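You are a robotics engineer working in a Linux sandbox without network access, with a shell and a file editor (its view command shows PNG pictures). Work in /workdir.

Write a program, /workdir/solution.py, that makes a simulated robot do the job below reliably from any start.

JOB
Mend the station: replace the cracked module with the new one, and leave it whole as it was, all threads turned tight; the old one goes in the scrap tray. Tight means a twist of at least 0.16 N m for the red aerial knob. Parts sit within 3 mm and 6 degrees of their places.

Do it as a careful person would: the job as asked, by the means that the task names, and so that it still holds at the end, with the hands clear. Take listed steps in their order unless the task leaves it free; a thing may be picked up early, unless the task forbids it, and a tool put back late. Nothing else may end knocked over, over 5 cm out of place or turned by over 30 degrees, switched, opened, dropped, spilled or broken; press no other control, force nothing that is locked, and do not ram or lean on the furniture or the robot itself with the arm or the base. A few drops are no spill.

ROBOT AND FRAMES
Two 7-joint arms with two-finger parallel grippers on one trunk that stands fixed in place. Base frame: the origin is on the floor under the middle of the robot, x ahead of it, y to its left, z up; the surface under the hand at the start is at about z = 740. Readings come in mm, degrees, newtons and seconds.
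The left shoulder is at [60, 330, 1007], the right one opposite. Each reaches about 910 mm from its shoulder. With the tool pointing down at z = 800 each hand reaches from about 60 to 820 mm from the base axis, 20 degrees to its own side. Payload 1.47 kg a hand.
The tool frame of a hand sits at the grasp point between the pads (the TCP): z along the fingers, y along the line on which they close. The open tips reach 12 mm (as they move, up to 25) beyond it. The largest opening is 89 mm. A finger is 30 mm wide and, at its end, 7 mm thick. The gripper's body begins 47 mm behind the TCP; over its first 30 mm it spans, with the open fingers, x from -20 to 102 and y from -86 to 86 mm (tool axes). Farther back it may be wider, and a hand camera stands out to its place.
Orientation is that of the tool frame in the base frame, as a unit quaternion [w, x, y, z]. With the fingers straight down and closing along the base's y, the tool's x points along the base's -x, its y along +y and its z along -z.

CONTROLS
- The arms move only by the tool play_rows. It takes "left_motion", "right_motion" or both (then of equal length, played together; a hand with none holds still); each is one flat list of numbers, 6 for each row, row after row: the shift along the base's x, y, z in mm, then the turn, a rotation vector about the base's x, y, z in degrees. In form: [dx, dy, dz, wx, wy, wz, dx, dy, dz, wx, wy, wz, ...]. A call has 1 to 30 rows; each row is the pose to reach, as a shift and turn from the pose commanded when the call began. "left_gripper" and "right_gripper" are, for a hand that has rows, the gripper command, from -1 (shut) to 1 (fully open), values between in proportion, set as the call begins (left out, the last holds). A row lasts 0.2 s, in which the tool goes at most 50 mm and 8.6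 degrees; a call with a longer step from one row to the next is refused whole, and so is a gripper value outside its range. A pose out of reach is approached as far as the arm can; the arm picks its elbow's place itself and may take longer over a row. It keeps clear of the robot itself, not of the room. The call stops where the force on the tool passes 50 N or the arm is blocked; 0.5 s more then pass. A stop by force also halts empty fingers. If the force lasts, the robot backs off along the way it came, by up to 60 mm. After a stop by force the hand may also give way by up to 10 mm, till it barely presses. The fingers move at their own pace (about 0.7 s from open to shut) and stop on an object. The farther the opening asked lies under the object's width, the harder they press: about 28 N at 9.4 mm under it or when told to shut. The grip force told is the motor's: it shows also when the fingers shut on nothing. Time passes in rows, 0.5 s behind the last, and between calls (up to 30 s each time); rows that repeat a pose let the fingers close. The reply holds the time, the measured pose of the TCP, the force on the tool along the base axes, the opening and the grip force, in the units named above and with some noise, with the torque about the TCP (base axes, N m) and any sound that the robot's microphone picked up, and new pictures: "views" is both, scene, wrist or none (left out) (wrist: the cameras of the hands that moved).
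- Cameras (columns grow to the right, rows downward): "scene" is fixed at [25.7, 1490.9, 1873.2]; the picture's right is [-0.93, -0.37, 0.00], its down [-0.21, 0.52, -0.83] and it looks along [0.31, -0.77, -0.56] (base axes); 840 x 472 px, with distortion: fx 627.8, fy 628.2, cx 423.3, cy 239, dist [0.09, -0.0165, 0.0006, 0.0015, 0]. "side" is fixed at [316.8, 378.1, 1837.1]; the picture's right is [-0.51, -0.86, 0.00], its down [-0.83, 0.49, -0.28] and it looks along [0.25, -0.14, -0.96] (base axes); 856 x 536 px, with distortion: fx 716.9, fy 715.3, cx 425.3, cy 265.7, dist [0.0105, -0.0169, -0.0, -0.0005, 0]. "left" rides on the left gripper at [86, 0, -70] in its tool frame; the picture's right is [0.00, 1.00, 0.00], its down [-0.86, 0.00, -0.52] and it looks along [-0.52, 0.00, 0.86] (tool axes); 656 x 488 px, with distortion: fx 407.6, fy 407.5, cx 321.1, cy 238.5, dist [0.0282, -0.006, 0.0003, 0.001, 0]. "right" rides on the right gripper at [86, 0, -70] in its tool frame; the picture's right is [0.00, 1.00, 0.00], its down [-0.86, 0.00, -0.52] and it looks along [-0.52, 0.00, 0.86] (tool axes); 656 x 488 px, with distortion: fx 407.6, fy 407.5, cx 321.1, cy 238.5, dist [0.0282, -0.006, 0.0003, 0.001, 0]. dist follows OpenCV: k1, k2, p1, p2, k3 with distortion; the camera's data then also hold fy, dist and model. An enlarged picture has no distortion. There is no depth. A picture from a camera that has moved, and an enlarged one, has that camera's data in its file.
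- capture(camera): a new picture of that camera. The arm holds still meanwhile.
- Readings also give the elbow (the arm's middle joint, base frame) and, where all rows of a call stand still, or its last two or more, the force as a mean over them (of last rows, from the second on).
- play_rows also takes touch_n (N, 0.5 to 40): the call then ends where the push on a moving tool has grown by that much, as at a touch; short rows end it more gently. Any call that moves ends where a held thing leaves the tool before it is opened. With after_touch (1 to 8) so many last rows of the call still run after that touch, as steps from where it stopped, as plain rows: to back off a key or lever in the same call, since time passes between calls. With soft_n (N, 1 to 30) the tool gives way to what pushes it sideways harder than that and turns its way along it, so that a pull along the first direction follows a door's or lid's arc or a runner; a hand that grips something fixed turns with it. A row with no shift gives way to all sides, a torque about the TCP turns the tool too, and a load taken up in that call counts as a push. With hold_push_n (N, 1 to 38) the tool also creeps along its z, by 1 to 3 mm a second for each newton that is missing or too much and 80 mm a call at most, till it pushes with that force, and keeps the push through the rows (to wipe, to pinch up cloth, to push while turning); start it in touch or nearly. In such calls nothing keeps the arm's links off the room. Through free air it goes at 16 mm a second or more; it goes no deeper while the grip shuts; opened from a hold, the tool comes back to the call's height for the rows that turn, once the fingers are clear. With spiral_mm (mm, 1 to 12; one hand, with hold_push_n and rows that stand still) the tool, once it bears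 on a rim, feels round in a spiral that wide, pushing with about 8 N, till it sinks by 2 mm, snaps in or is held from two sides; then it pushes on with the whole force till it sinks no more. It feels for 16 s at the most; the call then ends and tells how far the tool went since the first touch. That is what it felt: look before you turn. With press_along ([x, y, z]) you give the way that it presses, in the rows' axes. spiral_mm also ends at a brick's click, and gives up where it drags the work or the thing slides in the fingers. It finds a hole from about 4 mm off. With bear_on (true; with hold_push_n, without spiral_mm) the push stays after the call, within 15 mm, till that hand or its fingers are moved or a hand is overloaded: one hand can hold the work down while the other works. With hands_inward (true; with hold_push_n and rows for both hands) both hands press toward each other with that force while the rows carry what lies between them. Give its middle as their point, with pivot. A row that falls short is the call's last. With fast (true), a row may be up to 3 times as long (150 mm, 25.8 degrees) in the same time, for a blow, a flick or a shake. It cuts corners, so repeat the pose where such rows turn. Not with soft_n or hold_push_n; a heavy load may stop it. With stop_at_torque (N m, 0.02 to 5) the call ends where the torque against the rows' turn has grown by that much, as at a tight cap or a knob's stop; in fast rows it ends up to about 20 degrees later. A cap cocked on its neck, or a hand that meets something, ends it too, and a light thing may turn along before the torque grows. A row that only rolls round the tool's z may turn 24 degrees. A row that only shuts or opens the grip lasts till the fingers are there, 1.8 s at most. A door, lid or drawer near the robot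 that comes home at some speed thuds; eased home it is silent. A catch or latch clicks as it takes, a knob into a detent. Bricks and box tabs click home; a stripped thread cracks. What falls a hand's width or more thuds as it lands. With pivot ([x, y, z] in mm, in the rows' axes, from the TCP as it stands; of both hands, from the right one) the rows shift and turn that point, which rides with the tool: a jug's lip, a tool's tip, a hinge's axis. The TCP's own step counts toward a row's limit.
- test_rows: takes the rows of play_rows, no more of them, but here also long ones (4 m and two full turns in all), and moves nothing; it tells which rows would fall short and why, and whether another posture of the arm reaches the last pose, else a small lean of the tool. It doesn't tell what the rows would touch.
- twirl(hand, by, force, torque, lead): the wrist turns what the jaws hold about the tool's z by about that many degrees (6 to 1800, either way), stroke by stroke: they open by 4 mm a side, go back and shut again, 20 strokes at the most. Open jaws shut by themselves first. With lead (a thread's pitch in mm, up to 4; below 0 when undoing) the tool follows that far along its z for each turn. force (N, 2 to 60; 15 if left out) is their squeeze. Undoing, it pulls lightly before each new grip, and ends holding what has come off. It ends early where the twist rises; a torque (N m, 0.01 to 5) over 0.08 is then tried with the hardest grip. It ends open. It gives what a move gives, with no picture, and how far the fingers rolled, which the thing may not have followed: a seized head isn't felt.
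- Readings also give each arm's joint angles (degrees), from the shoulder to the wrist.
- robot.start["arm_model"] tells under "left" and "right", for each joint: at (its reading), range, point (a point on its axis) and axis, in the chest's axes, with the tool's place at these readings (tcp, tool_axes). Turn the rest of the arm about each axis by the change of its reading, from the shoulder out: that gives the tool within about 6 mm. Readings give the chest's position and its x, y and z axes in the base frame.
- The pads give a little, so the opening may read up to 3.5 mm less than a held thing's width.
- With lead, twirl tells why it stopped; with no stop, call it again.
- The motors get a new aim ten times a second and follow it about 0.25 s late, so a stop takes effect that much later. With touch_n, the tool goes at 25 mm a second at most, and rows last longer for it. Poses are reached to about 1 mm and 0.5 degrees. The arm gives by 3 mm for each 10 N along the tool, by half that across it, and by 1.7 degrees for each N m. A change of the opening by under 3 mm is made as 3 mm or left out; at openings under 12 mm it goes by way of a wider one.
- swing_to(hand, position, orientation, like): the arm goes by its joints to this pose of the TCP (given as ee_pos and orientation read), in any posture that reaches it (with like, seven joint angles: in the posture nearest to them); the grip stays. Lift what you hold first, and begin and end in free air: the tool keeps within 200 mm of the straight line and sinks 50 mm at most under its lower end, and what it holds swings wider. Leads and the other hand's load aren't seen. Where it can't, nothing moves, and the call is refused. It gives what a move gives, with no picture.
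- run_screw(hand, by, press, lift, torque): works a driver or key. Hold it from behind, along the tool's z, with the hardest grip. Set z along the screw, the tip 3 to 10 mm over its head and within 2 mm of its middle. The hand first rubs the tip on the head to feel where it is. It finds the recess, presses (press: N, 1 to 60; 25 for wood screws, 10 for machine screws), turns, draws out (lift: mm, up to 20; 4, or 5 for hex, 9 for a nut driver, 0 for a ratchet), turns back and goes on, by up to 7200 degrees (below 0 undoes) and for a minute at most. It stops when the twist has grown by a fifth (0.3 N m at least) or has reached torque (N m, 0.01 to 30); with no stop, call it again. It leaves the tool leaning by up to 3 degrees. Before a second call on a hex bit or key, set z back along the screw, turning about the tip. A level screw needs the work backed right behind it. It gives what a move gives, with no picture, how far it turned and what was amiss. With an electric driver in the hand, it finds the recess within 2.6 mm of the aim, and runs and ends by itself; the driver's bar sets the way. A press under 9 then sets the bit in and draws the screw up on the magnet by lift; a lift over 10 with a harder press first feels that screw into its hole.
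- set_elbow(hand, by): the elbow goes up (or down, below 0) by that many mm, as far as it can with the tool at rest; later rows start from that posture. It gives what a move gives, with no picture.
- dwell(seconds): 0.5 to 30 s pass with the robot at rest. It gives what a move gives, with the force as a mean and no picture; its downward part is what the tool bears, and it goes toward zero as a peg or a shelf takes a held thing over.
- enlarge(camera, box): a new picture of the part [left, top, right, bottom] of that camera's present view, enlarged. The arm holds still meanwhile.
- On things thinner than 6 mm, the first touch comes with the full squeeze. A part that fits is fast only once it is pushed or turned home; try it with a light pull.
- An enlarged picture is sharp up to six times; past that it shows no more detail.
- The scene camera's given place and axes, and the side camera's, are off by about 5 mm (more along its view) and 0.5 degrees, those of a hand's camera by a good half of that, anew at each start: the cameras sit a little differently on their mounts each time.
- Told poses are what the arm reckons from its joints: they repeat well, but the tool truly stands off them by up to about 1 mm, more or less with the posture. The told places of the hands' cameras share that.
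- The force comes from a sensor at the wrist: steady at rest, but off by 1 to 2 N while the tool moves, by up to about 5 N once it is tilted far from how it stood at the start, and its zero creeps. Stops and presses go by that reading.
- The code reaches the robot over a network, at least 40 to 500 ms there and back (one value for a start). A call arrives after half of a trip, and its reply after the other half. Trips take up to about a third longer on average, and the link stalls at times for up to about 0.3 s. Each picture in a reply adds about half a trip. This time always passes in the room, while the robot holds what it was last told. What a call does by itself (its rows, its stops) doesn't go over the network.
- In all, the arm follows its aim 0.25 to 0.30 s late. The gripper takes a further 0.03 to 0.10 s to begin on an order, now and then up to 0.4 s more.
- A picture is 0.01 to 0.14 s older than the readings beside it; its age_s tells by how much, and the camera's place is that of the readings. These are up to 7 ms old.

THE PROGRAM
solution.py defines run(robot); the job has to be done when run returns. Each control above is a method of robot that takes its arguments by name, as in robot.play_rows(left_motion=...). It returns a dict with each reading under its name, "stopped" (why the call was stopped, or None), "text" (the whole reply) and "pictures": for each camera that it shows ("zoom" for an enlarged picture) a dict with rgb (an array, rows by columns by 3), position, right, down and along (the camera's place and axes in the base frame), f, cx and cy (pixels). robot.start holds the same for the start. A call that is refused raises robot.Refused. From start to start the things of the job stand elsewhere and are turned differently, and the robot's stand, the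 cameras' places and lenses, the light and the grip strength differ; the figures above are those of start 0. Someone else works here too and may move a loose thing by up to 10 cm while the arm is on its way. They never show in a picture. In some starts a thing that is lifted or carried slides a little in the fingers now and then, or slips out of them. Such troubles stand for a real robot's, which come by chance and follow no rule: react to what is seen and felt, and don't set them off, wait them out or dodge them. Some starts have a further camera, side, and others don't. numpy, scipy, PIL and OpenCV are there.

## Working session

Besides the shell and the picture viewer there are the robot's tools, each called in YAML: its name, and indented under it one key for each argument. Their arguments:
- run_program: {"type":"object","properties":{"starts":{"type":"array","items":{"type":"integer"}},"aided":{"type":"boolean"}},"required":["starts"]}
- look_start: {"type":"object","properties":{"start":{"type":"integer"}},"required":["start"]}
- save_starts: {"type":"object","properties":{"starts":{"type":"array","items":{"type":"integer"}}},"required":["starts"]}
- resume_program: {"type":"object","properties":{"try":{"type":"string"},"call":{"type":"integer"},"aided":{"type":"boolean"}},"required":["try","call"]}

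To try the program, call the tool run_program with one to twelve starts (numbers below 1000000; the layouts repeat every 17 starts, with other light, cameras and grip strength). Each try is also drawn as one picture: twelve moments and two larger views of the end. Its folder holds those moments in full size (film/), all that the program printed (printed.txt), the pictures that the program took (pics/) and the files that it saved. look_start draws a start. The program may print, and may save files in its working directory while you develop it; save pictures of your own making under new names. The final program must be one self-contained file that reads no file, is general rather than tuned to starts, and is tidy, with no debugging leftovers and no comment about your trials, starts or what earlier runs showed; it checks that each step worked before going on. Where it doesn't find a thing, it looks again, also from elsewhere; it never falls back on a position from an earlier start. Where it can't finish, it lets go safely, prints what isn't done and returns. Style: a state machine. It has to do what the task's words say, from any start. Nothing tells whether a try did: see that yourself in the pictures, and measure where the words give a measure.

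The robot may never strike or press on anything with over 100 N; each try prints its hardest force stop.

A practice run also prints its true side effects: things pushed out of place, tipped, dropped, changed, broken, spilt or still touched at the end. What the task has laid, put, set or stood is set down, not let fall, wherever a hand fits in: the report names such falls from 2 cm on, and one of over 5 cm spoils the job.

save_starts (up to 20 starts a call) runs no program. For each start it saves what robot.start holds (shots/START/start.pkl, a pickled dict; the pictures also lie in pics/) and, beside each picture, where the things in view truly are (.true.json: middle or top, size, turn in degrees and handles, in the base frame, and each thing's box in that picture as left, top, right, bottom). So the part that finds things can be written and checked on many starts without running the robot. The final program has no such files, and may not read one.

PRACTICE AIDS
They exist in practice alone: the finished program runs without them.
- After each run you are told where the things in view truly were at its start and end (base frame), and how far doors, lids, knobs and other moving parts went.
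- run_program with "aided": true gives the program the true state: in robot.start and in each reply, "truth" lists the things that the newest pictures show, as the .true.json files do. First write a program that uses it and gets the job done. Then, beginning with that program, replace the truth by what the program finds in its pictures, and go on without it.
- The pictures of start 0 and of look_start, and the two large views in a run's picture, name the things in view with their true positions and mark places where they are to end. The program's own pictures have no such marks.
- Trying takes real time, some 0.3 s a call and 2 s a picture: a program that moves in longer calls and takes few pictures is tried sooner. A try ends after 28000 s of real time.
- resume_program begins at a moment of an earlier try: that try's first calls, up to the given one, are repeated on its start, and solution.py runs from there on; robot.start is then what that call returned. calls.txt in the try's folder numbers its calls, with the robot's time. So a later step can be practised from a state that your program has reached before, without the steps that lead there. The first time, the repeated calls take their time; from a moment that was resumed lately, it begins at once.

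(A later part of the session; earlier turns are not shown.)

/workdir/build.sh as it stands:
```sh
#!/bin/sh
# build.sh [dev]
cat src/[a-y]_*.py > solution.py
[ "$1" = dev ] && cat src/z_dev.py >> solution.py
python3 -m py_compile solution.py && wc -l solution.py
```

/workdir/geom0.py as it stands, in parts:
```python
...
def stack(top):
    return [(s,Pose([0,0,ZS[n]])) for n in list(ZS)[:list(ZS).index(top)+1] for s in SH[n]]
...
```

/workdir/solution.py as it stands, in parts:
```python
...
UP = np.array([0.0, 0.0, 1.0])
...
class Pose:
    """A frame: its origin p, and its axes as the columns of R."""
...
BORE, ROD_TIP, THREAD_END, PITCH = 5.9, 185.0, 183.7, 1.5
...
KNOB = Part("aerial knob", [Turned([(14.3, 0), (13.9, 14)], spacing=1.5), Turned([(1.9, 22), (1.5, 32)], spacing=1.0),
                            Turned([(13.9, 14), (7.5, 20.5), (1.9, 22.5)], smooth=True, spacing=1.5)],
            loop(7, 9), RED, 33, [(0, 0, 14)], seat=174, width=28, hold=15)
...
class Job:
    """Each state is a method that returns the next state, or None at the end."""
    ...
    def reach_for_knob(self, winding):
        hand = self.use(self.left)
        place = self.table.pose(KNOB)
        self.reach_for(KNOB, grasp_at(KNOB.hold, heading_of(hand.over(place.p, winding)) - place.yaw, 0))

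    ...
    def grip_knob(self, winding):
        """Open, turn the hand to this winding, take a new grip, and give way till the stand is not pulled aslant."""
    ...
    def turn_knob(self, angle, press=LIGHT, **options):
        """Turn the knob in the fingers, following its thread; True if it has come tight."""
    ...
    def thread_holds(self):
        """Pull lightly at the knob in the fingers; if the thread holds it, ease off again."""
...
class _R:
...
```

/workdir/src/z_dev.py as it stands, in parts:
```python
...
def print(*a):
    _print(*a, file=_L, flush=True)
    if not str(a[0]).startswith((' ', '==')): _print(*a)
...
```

run_program:
  starts: [201,204,218,228,212,213,214,215,216,217,219,220]
  aided: true

```text
start 201: the program ran to its end; ended at 917 s after 408 calls; force stops 0; side effects: none; picture: runs/044_start201/film.png
truly, at the start (base frame, mm): station stand middle [690.0, 64.0, 840.0], turned -117.0 degrees; engine module middle [690.0, 64.0, 795.0], turned -117.0 degrees; new module middle [421.0, -22.0, 760.0], turned -2.0 degrees; habitat ring middle [690.0, 64.0, 860.0], turned -117.0 degrees; crew module middle [690.0, 64.0, 889.0], turned -117.0 degrees; solar array middle [690.0, 64.0, 912.0], turned -117.0 degrees; red aerial knob middle [690.0, 64.0, 938.0], turned -117.0 degrees; cracked module middle [690.0, 64.0, 826.0], turned -117.0 degrees; scrap tray top [625.0, -190.0, 752.0], turned -90.0 degrees
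truly, at the end (base frame, mm): station stand middle [690.0, 64.0, 840.0], turned -117.0 degrees; engine module middle [690.0, 64.0, 795.0], turned -116.0 degrees; new module middle [691.0, 64.0, 826.0], turned 5.0 degrees; habitat ring middle [691.0, 64.0, 859.0], turned -117.0 degrees; crew module middle [691.0, 64.0, 889.0], turned -116.0 degrees; solar array middle [691.0, 64.0, 912.0], turned -118.0 degrees; red aerial knob middle [690.0, 64.0, 938.0], turned -35.0 degrees; cracked module middle [627.0, -192.0, 772.0], turned -116.0 degrees; scrap tray top [625.0, -190.0, 752.0], turned -90.0 degrees
PLAN [('aerial knob', 1, 'here'), ('crew module', 1, 'here')]
DROP crew module here [575 386 802]
Setback in fetch_for_rod: the crew module has slipped out of the fingers
DROP aerial knob here [440 145 795]
Setback in fetch_for_rod: the aerial knob has slipped out of the fingers
The knob is turned to 0.27 N m
The station is mended
END robot time 916.8 real 1330.5845777988434 calls 408

start 204: the program ran to its end; ended at 1026 s after 503 calls; force stops 0; side effects: none; picture: runs/044_start204/film.png
truly, at the start (base frame, mm): station stand middle [615.0, 272.0, 840.0], turned -93.0 degrees; engine module middle [615.0, 272.0, 795.0], turned -93.0 degrees; new module middle [461.0, 126.0, 768.0], turned -102.0 degrees; habitat ring middle [615.0, 272.0, 860.0], turned -93.0 degrees; crew module middle [615.0, 272.0, 889.0], turned -93.0 degrees; solar array middle [615.0, 272.0, 912.0], turned -93.0 degrees; red aerial knob middle [615.0, 272.0, 938.0], turned -93.0 degrees; cracked module middle [615.0, 272.0, 826.0], turned -93.0 degrees; scrap tray top [569.0, -28.0, 752.0], turned -89.0 degrees
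truly, at the end (base frame, mm): station stand middle [617.0, 270.0, 840.0], turned -17.0 degrees; engine module middle [617.0, 270.0, 795.0], turned -32.0 degrees; new module middle [617.0, 270.0, 826.0], turned -103.0 degrees; habitat ring middle [617.0, 270.0, 859.0], turned -33.0 degrees; crew module middle [617.0, 270.0, 889.0], turned -33.0 degrees; solar array middle [617.0, 270.0, 912.0], turned -122.0 degrees; red aerial knob middle [617.0, 270.0, 938.0], turned 134.0 degrees; cracked module middle [569.0, -32.0, 772.0], turned -33.0 degrees; scrap tray top [569.0, -28.0, 752.0], turned -89.0 degrees
PLAN [('aerial knob', 0, 'here'), ('solar array', 0, 'mid')]
DROP aerial knob here [615 272 945]
Setback in unscrew: the aerial knob has slipped out of the fingers
DROP mid solar array
Setback in take_off: the solar array has slipped out of the fingers
The knob is turned to 0.27 N m
The station is mended
END robot time 1025.7 real 1557.9059536457062 calls 501

start 218: the program ran to its end; ended at 880 s after 411 calls; force stops 0; side effects: none; picture: runs/044_start218/film.png
truly, at the start (base frame, mm): station stand middle [690.0, 64.0, 840.0], turned -117.0 degrees; engine module middle [690.0, 64.0, 795.0], turned -117.0 degrees; new module middle [421.0, -23.0, 760.0], turned -2.0 degrees; habitat ring middle [690.0, 64.0, 860.0], turned -117.0 degrees; crew module middle [690.0, 64.0, 889.0], turned -117.0 degrees; solar array middle [690.0, 64.0, 912.0], turned -117.0 degrees; red aerial knob middle [690.0, 64.0, 938.0], turned -117.0 degrees; cracked module middle [690.0, 64.0, 826.0], turned -117.0 degrees; scrap tray top [625.0, -190.0, 752.0], turned -90.0 degrees
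truly, at the end (base frame, mm): station stand middle [690.0, 64.0, 840.0], turned -117.0 degrees; engine module middle [690.0, 64.0, 795.0], turned -117.0 degrees; new module middle [689.0, 64.0, 826.0], turned -4.0 degrees; habitat ring middle [690.0, 64.0, 859.0], turned -117.0 degrees; crew module middle [690.0, 64.0, 889.0], turned -117.0 degrees; solar array middle [690.0, 64.0, 912.0], turned -117.0 degrees; red aerial knob middle [690.0, 64.0, 938.0], turned -154.0 degrees; cracked module middle [625.0, -192.0, 772.0], turned -116.0 degrees; scrap tray top [625.0, -190.0, 752.0], turned -90.0 degrees
PLAN [('aerial knob', 1, 'high'), ('solar array', 1, 'high')]
DROP solar array high [ 395  219 1028]
Setback in fetch_for_rod: the solar array has slipped out of the fingers
DROP aerial knob high [ 438  145 1027]
Setback in fetch_for_rod: the aerial knob has slipped out of the fingers
The knob is turned to 0.27 N m
The station is mended
END robot time 879.5 real 1367.029640197754 calls 411

start 228: the program ran to its end; ended at 1115 s after 454 calls; force stops 0; side effects: none; picture: runs/044_start228/film.png
truly, at the start (base frame, mm): station stand middle [705.0, 106.0, 840.0], turned -106.0 degrees; engine module middle [705.0, 106.0, 795.0], turned -106.0 degrees; new module middle [606.0, -136.0, 768.0], turned -14.0 degrees; habitat ring middle [705.0, 106.0, 859.0], turned -106.0 degrees; crew module middle [705.0, 106.0, 889.0], turned -106.0 degrees; solar array middle [705.0, 106.0, 912.0], turned -106.0 degrees; red aerial knob middle [705.0, 106.0, 938.0], turned -106.0 degrees; cracked module middle [705.0, 106.0, 826.0], turned -106.0 degrees; scrap tray top [716.0, -242.0, 752.0], turned -87.0 degrees
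truly, at the end (base frame, mm): station stand middle [714.0, 95.0, 840.0], turned 87.0 degrees; engine module middle [714.0, 96.0, 795.0], turned 56.0 degrees; new module middle [606.0, -136.0, 768.0], turned -14.0 degrees; habitat ring middle [714.0, 95.0, 859.0], turned 48.0 degrees; crew module middle [714.0, 95.0, 889.0], turned 47.0 degrees; solar array middle [714.0, 95.0, 912.0], turned 48.0 degrees; red aerial knob middle [500.0, -6.0, 756.0], turned 156.0 degrees; cracked module middle [714.0, 96.0, 826.0], turned 56.0 degrees; scrap tray top [716.0, -242.0, 752.0], turned -87.0 degrees
PLAN [('aerial knob', 0, 'here'), ('crew module', 1, 'tumble')]
DROP aerial knob here [705 106 945]
Setback in unscrew: the aerial knob has slipped out of the fingers
Setback in take_off: the solar array is out of reach
Setback in take_off: the solar array is out of reach
Setback in take_off: the solar array is out of reach
Setback in take_off: the solar array is out of reach
Setback in take_off: the solar array is out of reach
Setback in take_off: the solar array is out of reach
Setback in take_off: the solar array is out of reach
Setback in take_off: the solar array is out of reach
Setback in take_off: the solar array is out of reach
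Setback in take_off: the solar array is out of reach
Setback in take_off: the solar array is out of reach
Setback in take_off: the solar array is out of reach
Setback in take_off: the solar array is out of reach
Setback in take_off: the solar array is out of reach
Not done: the new module is not in its place; the aerial knob is not in its place; the parts on the stand do not all sit right; the cracked module is not in the tray; the knob is not turned tight
END robot time 1114.5 real 1700.709393978119 calls 454

start 212: the program ran to its end; ended at 827 s after 377 calls; force stops 0; side effects: none; picture: runs/044_start212/film.png
truly, at the start (base frame, mm): station stand middle [569.0, 274.0, 840.0], turned -37.0 degrees; engine module middle [569.0, 274.0, 795.0], turned -37.0 degrees; new module middle [550.0, 113.0, 768.0], turned 134.0 degrees; habitat ring middle [569.0, 274.0, 860.0], turned -37.0 degrees; crew module middle [569.0, 274.0, 889.0], turned -37.0 degrees; solar array middle [569.0, 274.0, 912.0], turned -37.0 degrees; red aerial knob middle [569.0, 274.0, 938.0], turned -37.0 degrees; cracked module middle [569.0, 274.0, 826.0], turned -37.0 degrees; scrap tray top [575.0, -47.0, 752.0], turned -88.0 degrees; station board middle [600.0, 244.0, 744.0], turned -88.0 degrees
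truly, at the end (base frame, mm): station stand middle [569.0, 274.0, 840.0], turned -37.0 degrees; engine module middle [568.0, 275.0, 795.0], turned -36.0 degrees; new module middle [569.0, 274.0, 826.0], turned 134.0 degrees; habitat ring middle [569.0, 274.0, 859.0], turned -37.0 degrees; crew module middle [569.0, 274.0, 889.0], turned -38.0 degrees; solar array middle [569.0, 274.0, 912.0], turned -38.0 degrees; red aerial knob middle [569.0, 274.0, 938.0], turned -170.0 degrees; cracked module middle [575.0, -49.0, 772.0], turned -32.0 degrees; scrap tray top [575.0, -47.0, 752.0], turned -88.0 degrees
PLAN [('aerial knob', 1, 'tumble'), ('cracked module', 0, 'here')]
DROP cracked module here [568 274 945]
Setback in take_off: the cracked module has slipped out of the fingers
DROP aerial knob tumble [341 393 827]
Setback in fetch_for_rod: the aerial knob has slipped out of the fingers
The knob is turned to 0.27 N m
The station is mended
END robot time 827.0 real 1331.7885620594025 calls 377

start 213: the program ran to its end; ended at 965 s after 330 calls; force stops 3, the hardest at 58 N; side effects: none; picture: runs/044_start213/film.png
truly, at the start (base frame, mm): station stand middle [709.0, 210.0, 840.0], turned -60.0 degrees; engine module middle [709.0, 210.0, 795.0], turned -60.0 degrees; new module middle [491.0, 62.0, 760.0], turned 45.0 degrees; habitat ring middle [709.0, 210.0, 860.0], turned -60.0 degrees; crew module middle [709.0, 210.0, 889.0], turned -60.0 degrees; solar array middle [709.0, 210.0, 912.0], turned -60.0 degrees; red aerial knob middle [709.0, 210.0, 938.0], turned -60.0 degrees; cracked module middle [709.0, 210.0, 826.0], turned -60.0 degrees; scrap tray top [634.0, -82.0, 752.0], turned -94.0 degrees
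truly, at the end (base frame, mm): station stand middle [709.0, 209.0, 840.0], turned -60.0 degrees; engine module middle [709.0, 209.0, 795.0], turned -60.0 degrees; new module middle [302.0, -257.0, 763.0], turned -125.0 degrees; habitat ring middle [652.0, 370.0, 762.0], turned -75.0 degrees; crew module middle [471.0, 325.0, 753.0], turned -59.0 degrees; solar array middle [395.0, 205.0, 750.0], turned -60.0 degrees; red aerial knob middle [470.0, 237.0, 756.0], turned -92.0 degrees; cracked module middle [635.0, -79.0, 772.0], turned -63.0 degrees; scrap tray top [634.0, -82.0, 752.0], turned -94.0 degrees
PLAN [('aerial knob', 1, 'high'), ('new module', 1, 'here')]
DROP new module here [490  61 795]
Setback in fetch_for_rod: the new module has slipped out of the fingers
Setback in fetch_to_move: the left arm was stopped in row 6 (left hand): the force on the tool passed its limit at 58 N (the readings are from after the stop); the commanded pose is now the measured one
Setback in fetch_to_move: the left arm was stopped in row 6 (left hand): the force on the tool passed its limit at 50 N (the readings are from after the stop); the commanded pose is now the measured one
Setback in fetch_to_move: no hand can get at the new module
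Setback in find_part: the left arm falls short of its aim
Setback in fetch_to_move: the left arm was stopped in row 6 (left hand): the force on the tool passed its limit at 50 N (the readings are from after the stop); the commanded pose is now the measured one
Setback in fetch_to_move: no hand can get at the new module
Setback in fetch_to_move: no hand can get at the new module
Setback in fetch_to_move: the right arm was stopped (right hand): the arm was blocked (forearm on something outside); the commanded pose is now the measured one
Setback in fetch_to_move: the right arm was stopped (right hand): the arm was blocked (forearm on something outside); the commanded pose is now the measured one
Setback in fetch_to_move: the right arm was stopped (right hand): the arm was blocked (forearm on something outside); the commanded pose is now the measured one
Setback in fetch_to_move: the right arm was stopped (right hand): the arm was blocked (forearm on something outside); the commanded pose is now the measured one
Setback in fetch_to_move: the right arm was stopped (right hand): the arm was blocked (forearm on something outside); the commanded pose is now the measured one
Setback in fetch_to_move: the right arm was stopped (right hand): the arm was blocked (forearm on something outside); the commanded pose is now the measured one
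Setback in fetch_to_move: the right arm was stopped (right hand): the arm was blocked (forearm on something outside); the commanded pose is now the measured one
Not done: the new module is not in its place; the habitat ring is not in its place; the crew module is not in its place; the solar array is not in its place; the aerial knob is not in its place; the knob is not turned tight
END robot time 965.1 real 1531.2149639129639 calls 326

start 214: the program ran to its end; ended at 992 s after 461 calls; force stops 0; side effects: none; picture: runs/044_start214/film.png
truly, at the start (base frame, mm): station stand middle [575.0, 126.0, 840.0], turned -81.0 degrees; engine module middle [575.0, 126.0, 795.0], turned -81.0 degrees; new module middle [435.0, -146.0, 765.0], turned 51.0 degrees; habitat ring middle [575.0, 126.0, 860.0], turned -81.0 degrees; crew module middle [575.0, 126.0, 889.0], turned -81.0 degrees; solar array middle [575.0, 126.0, 912.0], turned -81.0 degrees; red aerial knob middle [575.0, 126.0, 938.0], turned -81.0 degrees; cracked module middle [575.0, 126.0, 826.0], turned -81.0 degrees; scrap tray top [424.0, -11.0, 750.0], turned 75.0 degrees; scrap tray middle [423.0, -11.0, 759.0], turned 75.0 degrees; station board middle [610.0, 100.0, 744.0], turned -90.0 degrees
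truly, at the end (base frame, mm): station stand middle [576.0, 126.0, 840.0], turned -81.0 degrees; engine module middle [576.0, 126.0, 795.0], turned -81.0 degrees; new module middle [577.0, 126.0, 826.0], turned 64.0 degrees; habitat ring middle [577.0, 126.0, 859.0], turned -82.0 degrees; crew module middle [577.0, 126.0, 889.0], turned -81.0 degrees; solar array middle [577.0, 126.0, 912.0], turned -81.0 degrees; red aerial knob middle [576.0, 126.0, 938.0], turned 4.0 degrees; cracked module middle [386.0, -55.0, 766.0], turned -74.0 degrees; scrap tray top [411.0, -20.0, 748.0], turned 90.0 degrees
PLAN [('aerial knob', 1, 'tumble'), ('new module', 1, 'tumble')]
DROP new module tumble [ 469 -156  841]
Setback in fetch_to_move: the new module has slipped out of the fingers
DROP aerial knob tumble [359 239 826]
Setback in fetch_for_rod: the aerial knob has slipped out of the fingers
The knob is turned to 0.27 N m
The station is mended
END robot time 991.6 real 1495.383826494217 calls 461

start 215: the program ran to its end; ended at 829 s after 375 calls; force stops 0; side effects: none; picture: runs/044_start215/film.png
truly, at the start (base frame, mm): station stand middle [610.0, 131.0, 840.0], turned -125.0 degrees; engine module middle [610.0, 131.0, 795.0], turned -125.0 degrees; new module middle [469.0, -138.0, 764.0], turned -69.0 degrees; habitat ring middle [610.0, 131.0, 859.0], turned -125.0 degrees; crew module middle [610.0, 131.0, 889.0], turned -125.0 degrees; solar array middle [610.0, 131.0, 912.0], turned -125.0 degrees; red aerial knob middle [610.0, 131.0, 938.0], turned -125.0 degrees; cracked module middle [610.0, 131.0, 826.0], turned -125.0 degrees; scrap tray top [604.0, -123.0, 752.0], turned 120.0 degrees; scrap tray middle [604.0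, -123.0, 761.0], turned 120.0 degrees
truly, at the end (base frame, mm): station stand middle [611.0, 131.0, 840.0], turned -125.0 degrees; new module middle [611.0, 131.0, 826.0], turned -67.0 degrees; habitat ring middle [611.0, 131.0, 859.0], turned -125.0 degrees; crew module middle [611.0, 131.0, 889.0], turned -128.0 degrees; solar array middle [611.0, 132.0, 912.0], turned -125.0 degrees; red aerial knob middle [611.0, 131.0, 938.0], turned -31.0 degrees; cracked module middle [606.0, -122.0, 772.0], turned -125.0 degrees; scrap tray top [604.0, -123.0, 752.0], turned 120.0 degrees
PLAN [('aerial knob', 0, 'away'), ('new module', 1, 'here')]
DROP aerial knob away [457 117 930]
Setback in unscrew: the aerial knob has slipped out of the fingers
DROP new module here [ 474 -137  799]
Setback in fetch_for_rod: the new module has slipped out of the fingers
The knob is turned to 0.27 N m
The station is mended
END robot time 829.3 real 1277.8834419250488 calls 375

start 216: the program ran to its end; ended at 807 s after 381 calls; force stops 0; side effects: none; picture: runs/044_start216/film.png
truly, at the start (base frame, mm): station stand middle [588.0, 191.0, 840.0], turned -106.0 degrees; engine module middle [588.0, 191.0, 795.0], turned -106.0 degrees; new module middle [434.0, 4.0, 766.0], turned 178.0 degrees; habitat ring middle [588.0, 191.0, 860.0], turned -106.0 degrees; crew module middle [588.0, 191.0, 889.0], turned -106.0 degrees; solar array middle [588.0, 191.0, 912.0], turned -107.0 degrees; red aerial knob middle [588.0, 191.0, 938.0], turned -106.0 degrees; cracked module middle [588.0, 191.0, 826.0], turned -106.0 degrees; scrap tray top [570.0, -149.0, 752.0], turned -90.0 degrees
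truly, at the end (base frame, mm): station stand middle [588.0, 191.0, 840.0], turned -107.0 degrees; engine module middle [588.0, 191.0, 795.0], turned -107.0 degrees; new module middle [588.0, 191.0, 826.0], turned 178.0 degrees; habitat ring middle [588.0, 190.0, 859.0], turned -107.0 degrees; crew module middle [588.0, 191.0, 889.0], turned 103.0 degrees; solar array middle [588.0, 191.0, 912.0], turned -107.0 degrees; red aerial knob middle [588.0, 191.0, 938.0], turned -45.0 degrees; cracked module middle [571.0, -150.0, 772.0], turned -106.0 degrees; scrap tray top [570.0, -149.0, 752.0], turned -90.0 degrees
PLAN [('aerial knob', 1, 'high'), ('crew module', 1, 'tumble')]
DROP crew module tumble [514 468 835]
Setback in fetch_for_rod: the crew module has slipped out of the fingers
DROP aerial knob high [ 378  295 1027]
Setback in fetch_for_rod: the aerial knob has slipped out of the fingers
The knob is turned to 0.27 N m
The station is mended
END robot time 807.1 real 1190.392501592636 calls 379

start 217: the program ran to its end; ended at 1155 s after 460 calls; force stops 0; side effects: none; picture: runs/044_start217/film.png
truly, at the start (base frame, mm): station stand middle [595.0, -5.0, 840.0], turned -141.0 degrees; engine module middle [595.0, -5.0, 795.0], turned -141.0 degrees; new module middle [456.0, -96.0, 768.0], turned 69.0 degrees; habitat ring middle [595.0, -5.0, 860.0], turned -141.0 degrees; crew module middle [595.0, -5.0, 889.0], turned -141.0 degrees; solar array middle [595.0, -5.0, 912.0], turned -141.0 degrees; red aerial knob middle [595.0, -5.0, 938.0], turned -141.0 degrees; cracked module middle [595.0, -5.0, 826.0], turned -141.0 degrees; scrap tray top [556.0, -177.0, 752.0], turned -94.0 degrees
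truly, at the end (base frame, mm): station stand middle [595.0, -5.0, 840.0], turned -141.0 degrees; engine module middle [595.0, -5.0, 795.0], turned -141.0 degrees; new module middle [596.0, -6.0, 826.0], turned 99.0 degrees; habitat ring middle [596.0, -6.0, 859.0], turned -141.0 degrees; crew module middle [595.0, -6.0, 889.0], turned -129.0 degrees; solar array middle [596.0, -6.0, 912.0], turned -142.0 degrees; red aerial knob middle [595.0, -5.0, 938.0], turned 150.0 degrees; cracked module middle [557.0, -175.0, 772.0], turned -141.0 degrees; scrap tray top [556.0, -177.0, 752.0], turned -94.0 degrees
PLAN [('aerial knob', 1, 'high'), ('crew module', 1, 'tumble')]
DROP crew module tumble [321  -7 826]
Setback in fetch_for_rod: the crew module has slipped out of the fingers
DROP aerial knob high [ 380   88 1026]
Setback in fetch_for_rod: the aerial knob has slipped out of the fingers
Setback in fetch_to_move: the fingers have met something on the way to the aerial knob
The knob is turned to 0.27 N m
The station is mended
END robot time 1154.7 real 1536.44362616539 calls 460

start 219: the program ran to its end; ended at 943 s after 435 calls; force stops 0; side effects: none; picture: runs/044_start219/film.png
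truly, at the start (base frame, mm): station stand middle [606.0, 1.0, 840.0], turned -87.0 degrees; engine module middle [606.0, 1.0, 795.0], turned -87.0 degrees; new module middle [574.0, 147.0, 768.0], turned 130.0 degrees; habitat ring middle [606.0, 1.0, 859.0], turned -87.0 degrees; crew module middle [606.0, 1.0, 889.0], turned -87.0 degrees; solar array middle [606.0, 1.0, 912.0], turned -87.0 degrees; red aerial knob middle [606.0, 1.0, 938.0], turned -87.0 degrees; cracked module middle [606.0, 1.0, 826.0], turned -87.0 degrees; scrap tray top [516.0, -177.0, 752.0], turned 175.0 degrees; scrap tray middle [516.0, -177.0, 761.0], turned 175.0 degrees
truly, at the end (base frame, mm): station stand middle [607.0, 2.0, 840.0], turned -88.0 degrees; engine module middle [608.0, 2.0, 795.0], turned -88.0 degrees; new module middle [608.0, 2.0, 826.0], turned 60.0 degrees; habitat ring middle [608.0, 2.0, 859.0], turned -88.0 degrees; crew module middle [608.0, 2.0, 889.0], turned -86.0 degrees; solar array middle [608.0, 2.0, 912.0], turned -88.0 degrees; red aerial knob middle [607.0, 2.0, 938.0], turned 150.0 degrees; cracked module middle [517.0, -178.0, 772.0], turned -86.0 degrees; scrap tray top [516.0, -177.0, 752.0], turned 175.0 degrees
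PLAN [('aerial knob', 1, 'high'), ('new module', 1, 'tumble')]
DROP new module tumble [547 131 831]
Setback in fetch_for_rod: the new module has slipped out of the fingers
DROP aerial knob high [ 409  206 1026]
Setback in fetch_for_rod: the aerial knob has slipped out of the fingers
The knob is turned to 0.27 N m
The station is mended
END robot time 942.6 real 1423.2692377567291 calls 435

start 220: the program ran to its end; ended at 1045 s after 501 calls; force stops 0; side effects: none; picture: runs/044_start220/film.png
truly, at the start (base frame, mm): station stand middle [661.0, 163.0, 840.0], turned -74.0 degrees; engine module middle [661.0, 163.0, 795.0], turned -74.0 degrees; new module middle [486.0, -118.0, 765.0], turned -30.0 degrees; habitat ring middle [661.0, 163.0, 860.0], turned -74.0 degrees; crew module middle [661.0, 163.0, 889.0], turned -74.0 degrees; solar array middle [661.0, 163.0, 912.0], turned -74.0 degrees; red aerial knob middle [661.0, 163.0, 938.0], turned -74.0 degrees; cracked module middle [661.0, 163.0, 826.0], turned -74.0 degrees; scrap tray top [601.0, -159.0, 752.0], turned 0.0 degrees; scrap tray middle [601.0, -159.0, 761.0], turned 0.0 degrees
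truly, at the end (base frame, mm): station stand middle [661.0, 163.0, 840.0], turned -74.0 degrees; engine module middle [661.0, 163.0, 795.0], turned -74.0 degrees; new module middle [661.0, 162.0, 826.0], turned -15.0 degrees; habitat ring middle [661.0, 162.0, 859.0], turned -75.0 degrees; crew module middle [661.0, 163.0, 889.0], turned -75.0 degrees; solar array middle [661.0, 163.0, 912.0], turned -75.0 degrees; red aerial knob middle [661.0, 163.0, 938.0], turned -91.0 degrees; cracked module middle [601.0, -160.0, 772.0], turned -74.0 degrees; scrap tray top [601.0, -159.0, 752.0], turned 0.0 degrees
PLAN [('aerial knob', 0, 'away'), ('solar array', 0, 'here')]
DROP aerial knob away [508 151 930]
Setback in unscrew: the aerial knob has slipped out of the fingers
DROP solar array here [660 163 944]
Setback in take_off: the solar array has slipped out of the fingers
The knob is turned to 0.27 N m
The station is mended
END robot time 1045.3 real 1495.775117635727 calls 501
```

```bash
cd /workdir; awk '/DROP aerial/{f=1} f' runs/044_start204/log.txt | sed -E 's/J\[[^]]*\] s[0-9]+ //' | cut -c1-135 | grep -v "l3  @" | head -42
```

```text
DROP aerial knob here [615 272 945]
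  #75 l2  @615.2 272.6 972.5 e -0.1 0.5 0.5 h-26 w42.0 P -0.4 -0.2 0.3 T-0.01  
  #77 l2  @615.4 271.9 975.7 e 0.1 -0.2 3.7 h-26 w4.1 P -1.1 -0.8 4.4 T0.02  
Setback in unscrew: the aerial knob has slipped out of the fingers
== recover aerial knob t=193 call 77
  #78 l2  @615.4 271.9 975.7 e 0.1 -0.2 3.7 h-26 w33.9 P -0.2 -0.2 -0.1 T0.0  
== search_rod aerial knob t=196 call 79
  #80 l1  @615.6 272.0 1055.7 e 0.3 -0.1 0.7 h-26 w88.7 P -0.2 -0.4 0.3 T0.0  
  #81 swing l @[ 615  272 1054] m0.5 J[8, 16, -2, 81, 0, 81, 134] w88.7  
  #82 l2  @615.5 271.8 998.4 e 0.2 -0.4 0.4 h-51 w88.7 P -0.4 -0.4 0.4 T-0.01  
  view 11 (call 83) aeria knob [615, 272, 946, -84, 0]
    fit v11 aerial1 q0.61 p1.0 @617.2 271.7 925.9 y-26.2 l2.1 mv 1.9 -0.5 -3.8 r 1.7 1.2 0.0 | T 2.5 -0.8 -3.6 y57.8 l0
== measure_station aerial knob t=199 call 83
  #84 l2  @615.4 271.9 1055.1 e 0.1 -0.3 0.1 h-51 w88.7 P 0.0 0.2 0.0 T0.0  
  #85 swing l @[ 615  271 1055] m0.7 J[8, 16, -3, 81, 0, 82, 134] w88.7  
  #86 l1  @616.0 271.8 1039.1 e 0.7 -0.4 1.1 h-51 w88.7 P 0.0 0.0 0.3 T0.0  
  view 12 (call 87) 
    fit v12 stand6 q0.61 p0.5 @616.2 272.8 748.0 y0.0 l0.0 mv -0.1 -0.4 -0.0 r -0.0 -0.0 0.0 | T 1.1 0.8 0.5 y93.0 l0
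    fit v12 solar1 q0.68 p1.0 @616.2 272.9 902.5 y87.3 l0.0 mv 0.1 0.1 0.5 r 0.0 0.0 0.3 | T 1.2 0.9 0.5 y0.3 l0
    fit v12 habitat1 q0.72 p0.9 @616.1 272.9 846.0 y-2.8 l0.0 mv 0.0 0.0 0.0 r -0.0 0.0 0.2 | T 1.1 0.9 0.3 y0.2 l0
    fit v12 stand7 q0.69 p0.6 @616.2 272.8 748.3 y0.0 l0.0 mv -0.0 0.0 0.3 r -0.0 0.0 0.0 | T 1.1 0.9 0.8 y93.0 l0
  #88 l1  @615.2 272.1 1054.3 e -0.1 -0.1 -0.7 h-51 w88.7 P 0.3 0.3 -0.9 T0.0  
  #89 swing l @[ 616  272 1054] m0.5 J[8, 16, -3, 81, 0, 82, 134] w88.7  
  #90 l2  @616.5 272.3 1013.6 e 0.3 -0.5 0.6 h-51 w88.7 P 0.1 -0.2 -0.1 T0.0  
  view 13 (call 91) 
    fit v13 stand7 q0.68 p0.6 @616.0 272.7 748.0 y0.0 l0.0 mv -0.2 -0.1 -0.3 r -0.0 0.0 -0.0 | T 1.0 0.8 0.5 y93.0 l0
  #92 l2  @615.9 273.3 1055.4 e -0.3 0.5 0.4 h-51 w88.7 P -0.2 0.4 -0.2 T0.0  
  #93 swing l @[ 616  272 1055] m0.8 J[5, 16, 0, 81, 0, 81, 45] w88.7  
  #94 l2  @615.8 272.8 1013.5 e -0.4 -0.0 0.5 h-141 w88.7 P 0.0 0.2 0.0 T0.0  
  view 14 (call 95) 
    fit v14 stand7 q0.71 p0.5 @616.3 272.9 748.1 y0.0 l0.1 mv 0.2 0.0 -0.2 r 0.0 -0.1 -0.0 | T 1.1 0.8 0.6 y93.0 l0
  #96 l2  @616.1 273.0 1055.0 e -0.1 0.2 0.0 h-141 w88.7 P -0.2 0.3 -0.4 T0.0  
  #97 swing l @[ 616  272 1054] m0.4 J[5, 16, 0, 81, 0, 81, -45] w88.7  
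  #98 l2  @616.4 272.6 1012.2 e 0.2 -0.2 -0.8 h129 w88.7 P 0.0 -0.1 -0.4 T0.0  
  view 15 (call 99) 
    fit v15 stand7 q0.71 p0.5 @616.3 273.0 747.8 y0.0 l0.2 mv 0.1 0.2 -0.5 r 0.0 -0.1 -0.0 | T 1.0 1.0 0.3 y93.0 l0
  #100 l2  @616.0 272.5 1055.2 e -0.2 -0.3 0.2 h129 w88.7 P -0.2 0.1 0.4 T0.0  
  #101 swing l @[ 615  273 1055] m0.6 J[1, 16, 5, 81, -1, 81, -134] w88.7  
  #102 l2  @616.2 272.8 1013.9 e 0.0 -0.0 0.9 h39 w88.7 P 0.0 0.1 0.7 T0.0  
  view 16 (call 103) 
    fit v16 stand7 q0.69 p0.7 @615.8 273.0 747.8 y0.0 l0.1 mv -0.4 0.2 -0.5 r -0.0 0.1 -0.0 | T 0.9 1.1 0.3 y93.0 l0
  CAL [-1.83 -1.59 -5.26] [-0.16  0.12  0.11] [615.94 272.93 747.98]
```

```bash
cd /workdir; awk '/DROP new/{f=1} f' runs/044_start213/log.txt | cut -c1-150 | grep -v "fit v.* q0.[0-4]" | head -36
```

```text
DROP new module here [490  61 795]
  #178 l2  @485.6 56.6 828.8 e -0.0 0.1 0.3 h40 J[75, 21, -32, 123, -37, 41, -66] s241 w59.5 P -0.3 0.3 -0.6 T0.0  
  #179 l3  @485.6 56.6 828.7 e -0.0 0.1 0.2 h40 J[75, 21, -32, 123, -37, 41, -66] s241 w59.5 P -0.3 0.3 -0.7 T0.01  
  #180 l2  @485.6 56.6 828.7 e -0.0 0.1 0.2 h40 J[75, 21, -32, 123, -37, 41, -66] s241 w0.0 P -0.4 0.4 -0.6 T0.0  
Setback in fetch_for_rod: the new module has slipped out of the fingers
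== recover new module t=448 call 180
  #181 l2  @485.6 56.6 828.7 e -0.0 0.1 0.2 h40 J[75, 21, -32, 123, -37, 41, -66] s241 w30.0 P -0.4 0.2 -0.6 T0.01  
  #182 l6  @485.6 56.0 1056.1 e -0.0 -0.5 1.1 h40 J[75, 1, -28, 107, -36, 73, -81] s174 w30.0 P -0.1 0.3 -0.3 T0.01  
== find_part new module t=452 call 182
  #183 l1  @486.1 56.6 1055.3 e 0.5 0.1 0.3 h40 J[75, 1, -28, 107, -36, 73, -81] s175 w88.3 P -0.1 0.2 -0.3 T0.01  
  #184 swing l @[ 491   61 1055] m1.1 J[24, 5, 7, 95, 0, 78, 45] w88.3  
  #185 l5  @490.9 61.3 890.1 e -0.1 0.2 0.1 h-167 J[19, 12, 13, 115, -3, 52, 47] s198 w88.3 P -0.3 0.4 -0.3 T-0.03  
  view 27 (call 186) new modul [302, -257, 763, -125, 89]
  #187 l5  @490.6 61.1 1054.8 e -0.4 0.0 -0.2 h-167 J[19, 5, 13, 96, -1, 78, 45] s126 w88.3 P 0.1 0.2 -0.5 T-0.03  
  #188 swing l @[ 519   19 1135] m0.7 J[33, 19, 1, 63, 0, 96, 0] w88.3  
  #189 l1  @519.8 20.1 1135.5 e -0.2 0.1 0.5 h146 J[33, 19, 1, 63, 0, 96, 0] s41 w88.3 P 0.1 0.2 -0.3 T-0.03  
  view 28 (call 190) 
  #191 l1  @519.9 20.1 1135.5 e -0.1 0.1 0.5 h146 J[33, 19, 1, 63, 0, 96, 0] s41 w88.3 P -0.1 0.0 -0.1 T-0.03  
  #192 swing l @[ 693  229 1055] m1.2 J[10, 40, -2, 44, 1, 95, 44] w88.3  
  #193 l4  @717.1 225.4 919.0 e 0.1 -0.9 1.0 h-144 J[10, 43, -2, 62, 1, 74, 44] s39 w88.3 P 0.0 0.2 0.7 T-0.04  
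  view 29 (call 194) 
    fit v29 new1 q0.65 p0.9 @698.1 200.3 740.5 y-0.0 l0.3 mv -1.1 -0.9 -4.5 r 0.2 0.3 -0.0 | T 396.2 457.3 -2.5 y125.0 l89
== fetch_for_rod new module t=503 call 194
== fetch_to_move new module t=503 call 194
  #195 l4  @693.7 229.6 1054.2 e 0.4 -0.5 -0.8 h-144 J[10, 40, -2, 44, 1, 94, 44] s11 w88.3 P -0.5 -0.2 -0.7 T-0.03  
  #196 swing l @[ 686  202 1055] m0.6 J[11, 40, 0, 45, 0, 94, 31] w88.3  
  #197 l6  @709.3 200.2 886.9 e 11.0 0.0 46.4 h-160 J[11, 38, 0, 77, -1, 59, 32] s71 w88.3 P -0.6 -0.3 -0.2 T-0.03 stopped in row 6 (left hand): the f
Setback in fetch_to_move: the left arm was stopped in row 6 (left hand): the force on the tool passed its limit at 58 N (the readings are from after t
== recover new module t=516 call 197
  #198 l5  @709.6 200.0 1054.7 e 0.3 -0.2 -0.3 h-160 J[11, 41, 0, 43, 0, 90, 32] s11 w88.3 P 0.0 -0.2 -0.5 T-0.02  ['stops so far: 1, the hardest at 5
== find_part new module t=518 call 198
  #199 l1  @709.6 200.1 1054.7 e 0.3 -0.1 -0.3 h-160 J[11, 41, 0, 43, 0, 90, 32] s11 w88.3 P 0.0 -0.2 -0.4 T-0.03  ['stops so far: 1, the hardest at 5
  #200 swing l @[ 688  201 1055] m0.5 J[14, 40, -6, 44, 4, 94, 133] w88.3  
  #201 l4  @698.0 201.2 930.2 e -0.1 0.9 -0.3 h-56 J[16, 39, -7, 68, 4, 73, 132] s49 w88.3 P 0.0 -0.3 -0.8 T-0.03  ['stops so far: 1, the hardest at 5
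  view 30 (call 202) 
    fit v30 new1 q0.64 p0.9 @716.8 200.9 739.4 y-0.1 l1.5 mv 3.3 -2.5 -5.6 r 1.3 0.7 -0.1 | T 415.0 457.5 -3.7 y124.9 l89
```

```bash
cd /workdir; awk '/DROP aerial/{f=1} f&&/== unscrew/{g=1} g' runs/044_start204/log.txt | sed -E 's/J\[[^]]*\] s[0-9]+ //' | cut -c1-125 | grep -v "l3  @" | head -30; grep -B3 "forearm" runs/044_start213/log.txt | cut -c1-150 | head -5
```

```text
== unscrew aerial knob t=231 call 103
  #104 l2  @616.1 273.0 1054.5 e -0.1 0.2 -0.5 h39 w88.7 P 0.3 -0.1 -0.5 T0.01  
  #105 swing l @[ 616  273 1054] m0.8 J[6, 16, -1, 81, 0, 81, -60] w88.7  
  #106 l2  @615.5 273.3 1011.8 e -0.4 0.4 0.1 h114 w88.7 P 0.3 0.0 -0.3 T0.0  
  view 17 (call 107) 
    fit v17 stand7 q0.70 p0.5 @616.1 272.9 748.0 y0.0 l0.0 mv 0.2 -0.0 0.0 r 0.0 0.0 0.0 | T 1.1 0.9 0.5 y93.0 l0
  #108 l1  @615.7 273.4 1004.7 e -0.2 0.5 0.0 h114 w48.1 P -0.4 0.2 -0.1 T0.0  
  #109 l10 touch3 @615.8 273.2 956.7 e -0.1 0.3 0.0 h114 w48.1 P 0.0 -0.1 -0.2 T0.0  
  #110 l4  @615.9 273.3 957.1 e -0.0 0.4 0.4 h114 w48.1 P -0.1 -0.1 -0.4 T0.0  
  #111 l2  @615.0 272.8 957.2 e -0.9 -0.1 0.5 h114 w27.3 P -2.8 -0.4 0.5 T-0.03  
  #113 l7  @615.1 272.6 956.0 e 0.1 0.1 -0.7 h24 w50.5 P 0.3 0.0 -0.1 T0.0  
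  #114 l2  @615.3 272.3 957.0 e 0.3 -0.2 0.3 h24 w27.3 P -0.4 -0.1 0.2 T-0.03  
  #115 l15  @614.5 271.7 954.1 e -0.6 -0.5 1.0 h114 w27.3 P -3.5 0.5 2.7 T-0.34  
  #116 l7  @613.8 272.0 957.3 e -0.2 0.3 0.2 h24 w50.5 P -0.5 -0.1 0.2 T0.0  
  #117 l2  @614.3 271.2 957.7 e 0.3 -0.5 0.6 h24 w27.3 P 1.1 -1.7 -0.2 T-0.01  
  #119 l17  @614.4 271.2 954.6 e 0.1 0.1 -1.2 h-31 w27.5 P 0.4 0.0 -0.1 T0.0  
  #120 l17  @614.4 271.0 957.7 e 0.0 -0.2 -0.6 h29 w49.9 P 0.1 -0.1 0.0 T0.0  
  #121 l2  @614.6 268.8 958.3 e 0.2 -2.4 -0.0 h29 w27.5 P 2.1 -3.1 0.0 T-0.01  
  #125 l17  @615.1 270.3 957.7 e -0.6 1.5 1.5 h-25 w27.5 P -2.1 0.7 3.5 T0.0  
  #133 l3 touch4.0 @615.9 269.2 972.1 e 0.2 0.4 0.1 h-26 w27.5 P 0.0 0.4 -0.1 T-0.01  
== park aerial knob t=304 call 133
  #135 swing l @[ 380  280 1055] m1.4 J[7, -30, 0, 130, 0, 79, 117] w27.5  
  #136 l6  @380.6 279.9 822.6 e 0.6 -0.1 0.6 h-71 w27.5 P -0.4 0.4 0.1 T0.0  
  view 18 (call 137) stati stand [617, 269, 840, -17, 0]; engin modul [617, 269, 795, -32, 0]; habit ring [617, 269, 859, -32
    fit v18 aerial1 q0.80 p1.0 @382.5 277.3 793.1 y-70.7 l1.6 mv -3.1 0.9 2.5 r 0.3 1.6 -0.0 | T 1.7 -0.1 -1.4 y36.3 l0
  #138 l1  @378.3 283.1 811.1 e 0.4 0.1 0.6 h-71 w27.5 P 0.5 -0.2 -0.4 T0.0  
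  #139 l14 touch3 @378.4 282.7 768.3 e 0.5 -0.3 9.8 h-71 w27.5 P 0.0 0.2 0.6 T0.0 TOUCH 
  #140 l2  @378.4 282.6 768.3 e 0.0 -0.1 0.0 h-71 w44.1 P 0.5 0.1 -0.1 T0.0  
== measure_station aerial knob t=318 call 141
  #142 l6  @377.2 282.9 1054.8 e -1.2 0.2 -0.2 h-71 w88.7 P 0.5 0.0 -0.1 T0.0  
== fetch_for_rod new module t=872 call 278
== fetch_to_move new module t=872 call 278
  #279 r4  @320.4 -266.4 1054.8 e -0.6 -0.1 -0.2 h-31 J[15, -42, -1, 138, -1, 83, -133] s298 w88.8 P 0.1 0.1 0.0 T0.01  ['stops so far: 3, the hardest
  #280 swing r @[ 300 -265 1049] m28.6 J[25, -49, 1, 144, -12, 83, -118] w88.8 stopped (right hand): the arm was blocked (forearm on something outside
Setback in fetch_to_move: the right arm was stopped (right hand): the arm was blocked (forearm on something outside); the commanded pose is now the me
```

```bash
cd /workdir; grep "scrap1\|== scrap\|== inspect\|scrap tray \[" runs/044_start214/log.txt | grep -v "q0.[0-4]" | cut -c1-140 | head -14;  grep -A30 "== scrap" runs/044_start214/log.txt | grep "touch" | cut -c1-150 | head -3; python3 - <<'E'
import cv2,glob
f=sorted(glob.glob('runs/044_start214/pics/*left.png'))[-1]; print(f); im=cv2.imread(f); cv2.imwrite('v/t214.png',cv2.resize(im,None,fx=.8,fy=.8))
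E
```

```text
    fit v8 scrap1 q0.79 p1.0 @425.4 -12.2 740.9 y75.0 l0.2 mv 4.1 10.2 0.9 r -0.0 -0.2 5.0 | T 2.3 -1.2 -5.1 y-0.0 l5
    fit v8 scrap1 q0.75 p1.0 @425.5 -14.4 742.3 y76.9 l9.2 mv 4.3 8.0 -5.7 r 4.0 -8.3 6.5 | T 0.7 -4.4 -3.8 y1.9 l5
== scrap cracked module t=416 call 181
    fit v26 scrap1 q0.58 p0.8 @421.9 -14.1 740.9 y76.3 l0.4 mv -3.5 -1.9 0.9 r 0.3 -0.3 1.3 | T -1.1 -3.2 -5.1 y1.3 l5
    fit v26 scrap1 q0.85 p0.8 @426.2 -11.5 745.8 y72.4 l5.3 mv 0.9 0.6 5.8 r 3.3 -4.0 -2.7 | T 2.3 -1.3 -0.2 y-2.6 l5
  view 27 (call 197) crack modul [408, -40, 768, -81, 5]; scrap tray [424, -13, 758, 79, 5]
  view 28 (call 200) crack modul [400, -45, 767, -79, 5]; scrap tray [422, -14, 758, 81, 5]
  view 29 (call 212) new modul [345, -114, 760, 87, 180]; crack modul [393, -46, 767, -79, 5]; scrap tray [420, -15, 758, 82, 5]
  view 38 (call 263) new modul [576, 126, 826, 64, 180]; crack modul [389, -49, 766, -79, 5]; scrap tray [417, -16, 758, 85, 5]
  view 42 (call 284) habit ring [576, 126, 859, -81, 0]; crack modul [387, -52, 766, -77, 5]; scrap tray [414, -18, 758, 87, 5]
  view 46 (call 305) crew modul [576, 126, 889, -80, 0]; crack modul [387, -53, 766, -75, 5]; scrap tray [412, -19, 758, 89, 5]
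  view 50 (call 328) solar array [576, 126, 912, -81, 0]; crack modul [386, -55, 766, -74, 5]; scrap tray [410, -20, 757, 90, 5]
== inspect aerial knob t=944 call 450
    fit v66 scrap1 q0.63 p0.8 @413.0 -20.5 739.4 y91.2 l0.3 mv 2.5 -0.4 -0.6 r 0.2 -0.2 -1.1 | T 3.0 -0.6 -4.6 y1.2 l5
  #187 l14 touch3 @430.7 -6.6 785.7 e 0.2 0.0 12.9 h-130 J[5, 29, 26, 116, 30, 47, 56] s210 w45.2 P 0.4 0.2 0.8 T-0.04 TOUCH 
  #199 r12 touch3 @434.2 -146.0 780.9 e 0.0 0.2 -0.3 h-20 J[27, 6, -2, 149, -27, 12, -108] s359 w66.1 P 0.0 -0.1 0.1 T0.02  
runs/044_start214/pics/506_left.png
```

View /workdir/v/t214.png

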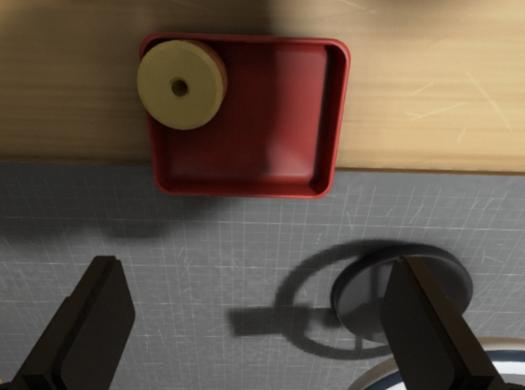

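```bash
cd /workdir; for d in runs/02[5-9]_start{10,27} runs/030_start{10,27}; do [ -f $d/log.txt ] && { echo $d; grep -o "scrap tray \[[^]]*\]" $d/log.txt | sed -n '1p;$p';  grep -o "crack modul \[[^]]*\]" $d/log.txt | tail -1; }; done 2>/dev/null
cat > x_knob4.py <<'E'

def tell(what):
    T={t['name']:t for t in J.robot.r.capture(camera='scene')['truth'] if 'centre' in t}
    print('     >>',what,' '.join(f"{n.split()[-1]} {T[n]['centre']} y{T[n]['yaw']:.0f}" for n in ('station stand','red aerial knob') if n in T),'T',J.left.twist)
def run(robot):
    global J
    J=Job(_R(robot)); t=J.table; h=J.left
    t.stand=Pose([615.3,272.4,748]); t.stack[KNOB]=Pose((THREAD_END-2)*UP); J.part=KNOB; J.unsure=set(); J.check_station=lambda v:0
    J.reach_for_knob(-60); J.grip_knob(-60); J.grip_knob(30); tell('gripped')
    tell(f'holds {J.thread_holds()}')
    J.turn_knob(-150); tell('in 150')
    tell(f'holds {J.thread_holds()}')
    for i in range(3):
        J.grip_knob(-150); s=J.turn_knob(305,stop_at_torque=0.15); tell(f'out {s}')
        k=J.thread_holds(); tell(f'holds {k}')
        if not k: break
E
./build.sh dev; cat x_knob4.py >> solution.py
```

```text
runs/028_start10
crack modul [426, -10, 770, -77, 5]
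runs/030_start27
crack modul [419, -15, 769, -83, 5]
1831 solution.py
```

resume_program:
  try: "044_start204"
  call: 104
  aided: true

```text
start 204: the program ran to its end; ended at 302 s after 41 calls; force stops 0; side effects: st knob is still touched; picture: runs/045_start204/film.png
truly, at the start (base frame, mm): station stand middle [615.0, 272.0, 840.0], turned -93.0 degrees; engine module middle [615.0, 272.0, 795.0], turned -93.0 degrees; new module middle [461.0, 126.0, 768.0], turned -102.0 degrees; habitat ring middle [615.0, 272.0, 860.0], turned -93.0 degrees; crew module middle [615.0, 272.0, 889.0], turned -93.0 degrees; solar array middle [615.0, 272.0, 912.0], turned -93.0 degrees; red aerial knob middle [615.0, 272.0, 938.0], turned -93.0 degrees; cracked module middle [615.0, 272.0, 826.0], turned -93.0 degrees; scrap tray top [569.0, -28.0, 752.0], turned -89.0 degrees
truly, at the end (base frame, mm): station stand middle [615.0, 272.0, 840.0], turned -93.0 degrees; engine module middle [615.0, 272.0, 795.0], turned -93.0 degrees; new module middle [461.0, 126.0, 768.0], turned -102.0 degrees; habitat ring middle [615.0, 272.0, 859.0], turned -93.0 degrees; crew module middle [615.0, 272.0, 889.0], turned -93.0 degrees; solar array middle [615.0, 272.0, 912.0], turned -93.0 degrees; red aerial knob middle [616.0, 272.0, 951.0], turned 73.0 degrees; cracked module middle [615.0, 272.0, 826.0], turned -93.0 degrees; scrap tray top [569.0, -28.0, 752.0], turned -89.0 degrees; station board middle [602.0, 262.0, 744.0], turned -89.0 degrees; station leaflet middle [885.0, 329.0, 873.0], turned -89.0 degrees; scrap tray middle [569.0, -28.0, 761.0], turned -89.0 degrees
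```

```bash
cd /workdir; grep ">>\|l1[0-9] \|l9 " runs/045_start204/log.txt | sed -E 's/J\[[^]]*\] s[0-9]+ //' | cut -c1-150;  grep -B8 -A3 "== park aerial" runs/044_start228/log.txt | head -0; awk '/DROP aerial/{f=1} f&&/== unscrew/{g=1} g' runs/044_start228/log.txt | sed -E 's/J\[[^]]*\] s[0-9]+ //' | grep " l1[57] " | cut -c1-110 | head -8
```

```text
  #6 l10 touch3 @615.4 272.6 956.3 e 0.1 0.2 -0.4 h114 w48.1 P 0.3 0.1 -0.4 T0.0  
     >> gripped stand [615.0, 272.0, 840.0] y-93 knob [615.0, 272.0, 946.0] y-84 T -0.02
     >> holds False stand [615.0, 272.0, 840.0] y-93 knob [615.0, 272.0, 951.0] y-83 T 0.0
  #19 l10  @614.9 271.7 956.3 e -0.6 -0.3 2.7 h54 w27.3 P -3.5 0.0 4.8 T0.02  
     >> in 150 stand [615.0, 272.0, 840.0] y-93 knob [615.0, 272.0, 945.0] y127 T 0.02
     >> holds True stand [615.0, 272.0, 841.0] y-93 knob [615.0, 272.0, 945.0] y128 T -0.02
  #28 l17 stop_0.15 @615.4 272.5 956.5 e 0.4 0.4 1.7 h-32 w27.3 P -2.1 0.5 4.5 T-0.01  
     >> out False stand [615.0, 272.0, 840.0] y-93 knob [616.0, 272.0, 946.0] y73 T -0.01
     >> holds False stand [615.0, 272.0, 840.0] y-93 knob [616.0, 272.0, 951.0] y73 T -0.01
  #129 l15  @705.1 106.0 954.1 e 0.2 -0.3 1.0 h100 w27.2 P 1.1 -0.7 2.3 T-0.47  
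  #132 l17  @705.2 106.0 955.0 e 0.0 -0.3 -0.9 h-44 w27.5 P -2.2 -0.8 0.2 T-0.11  
  #141 l17  @705.9 102.3 955.3 e 0.0 -0.5 -0.9 h-37 w27.2 P -1.2 0.5 0.0 T-0.3  
```

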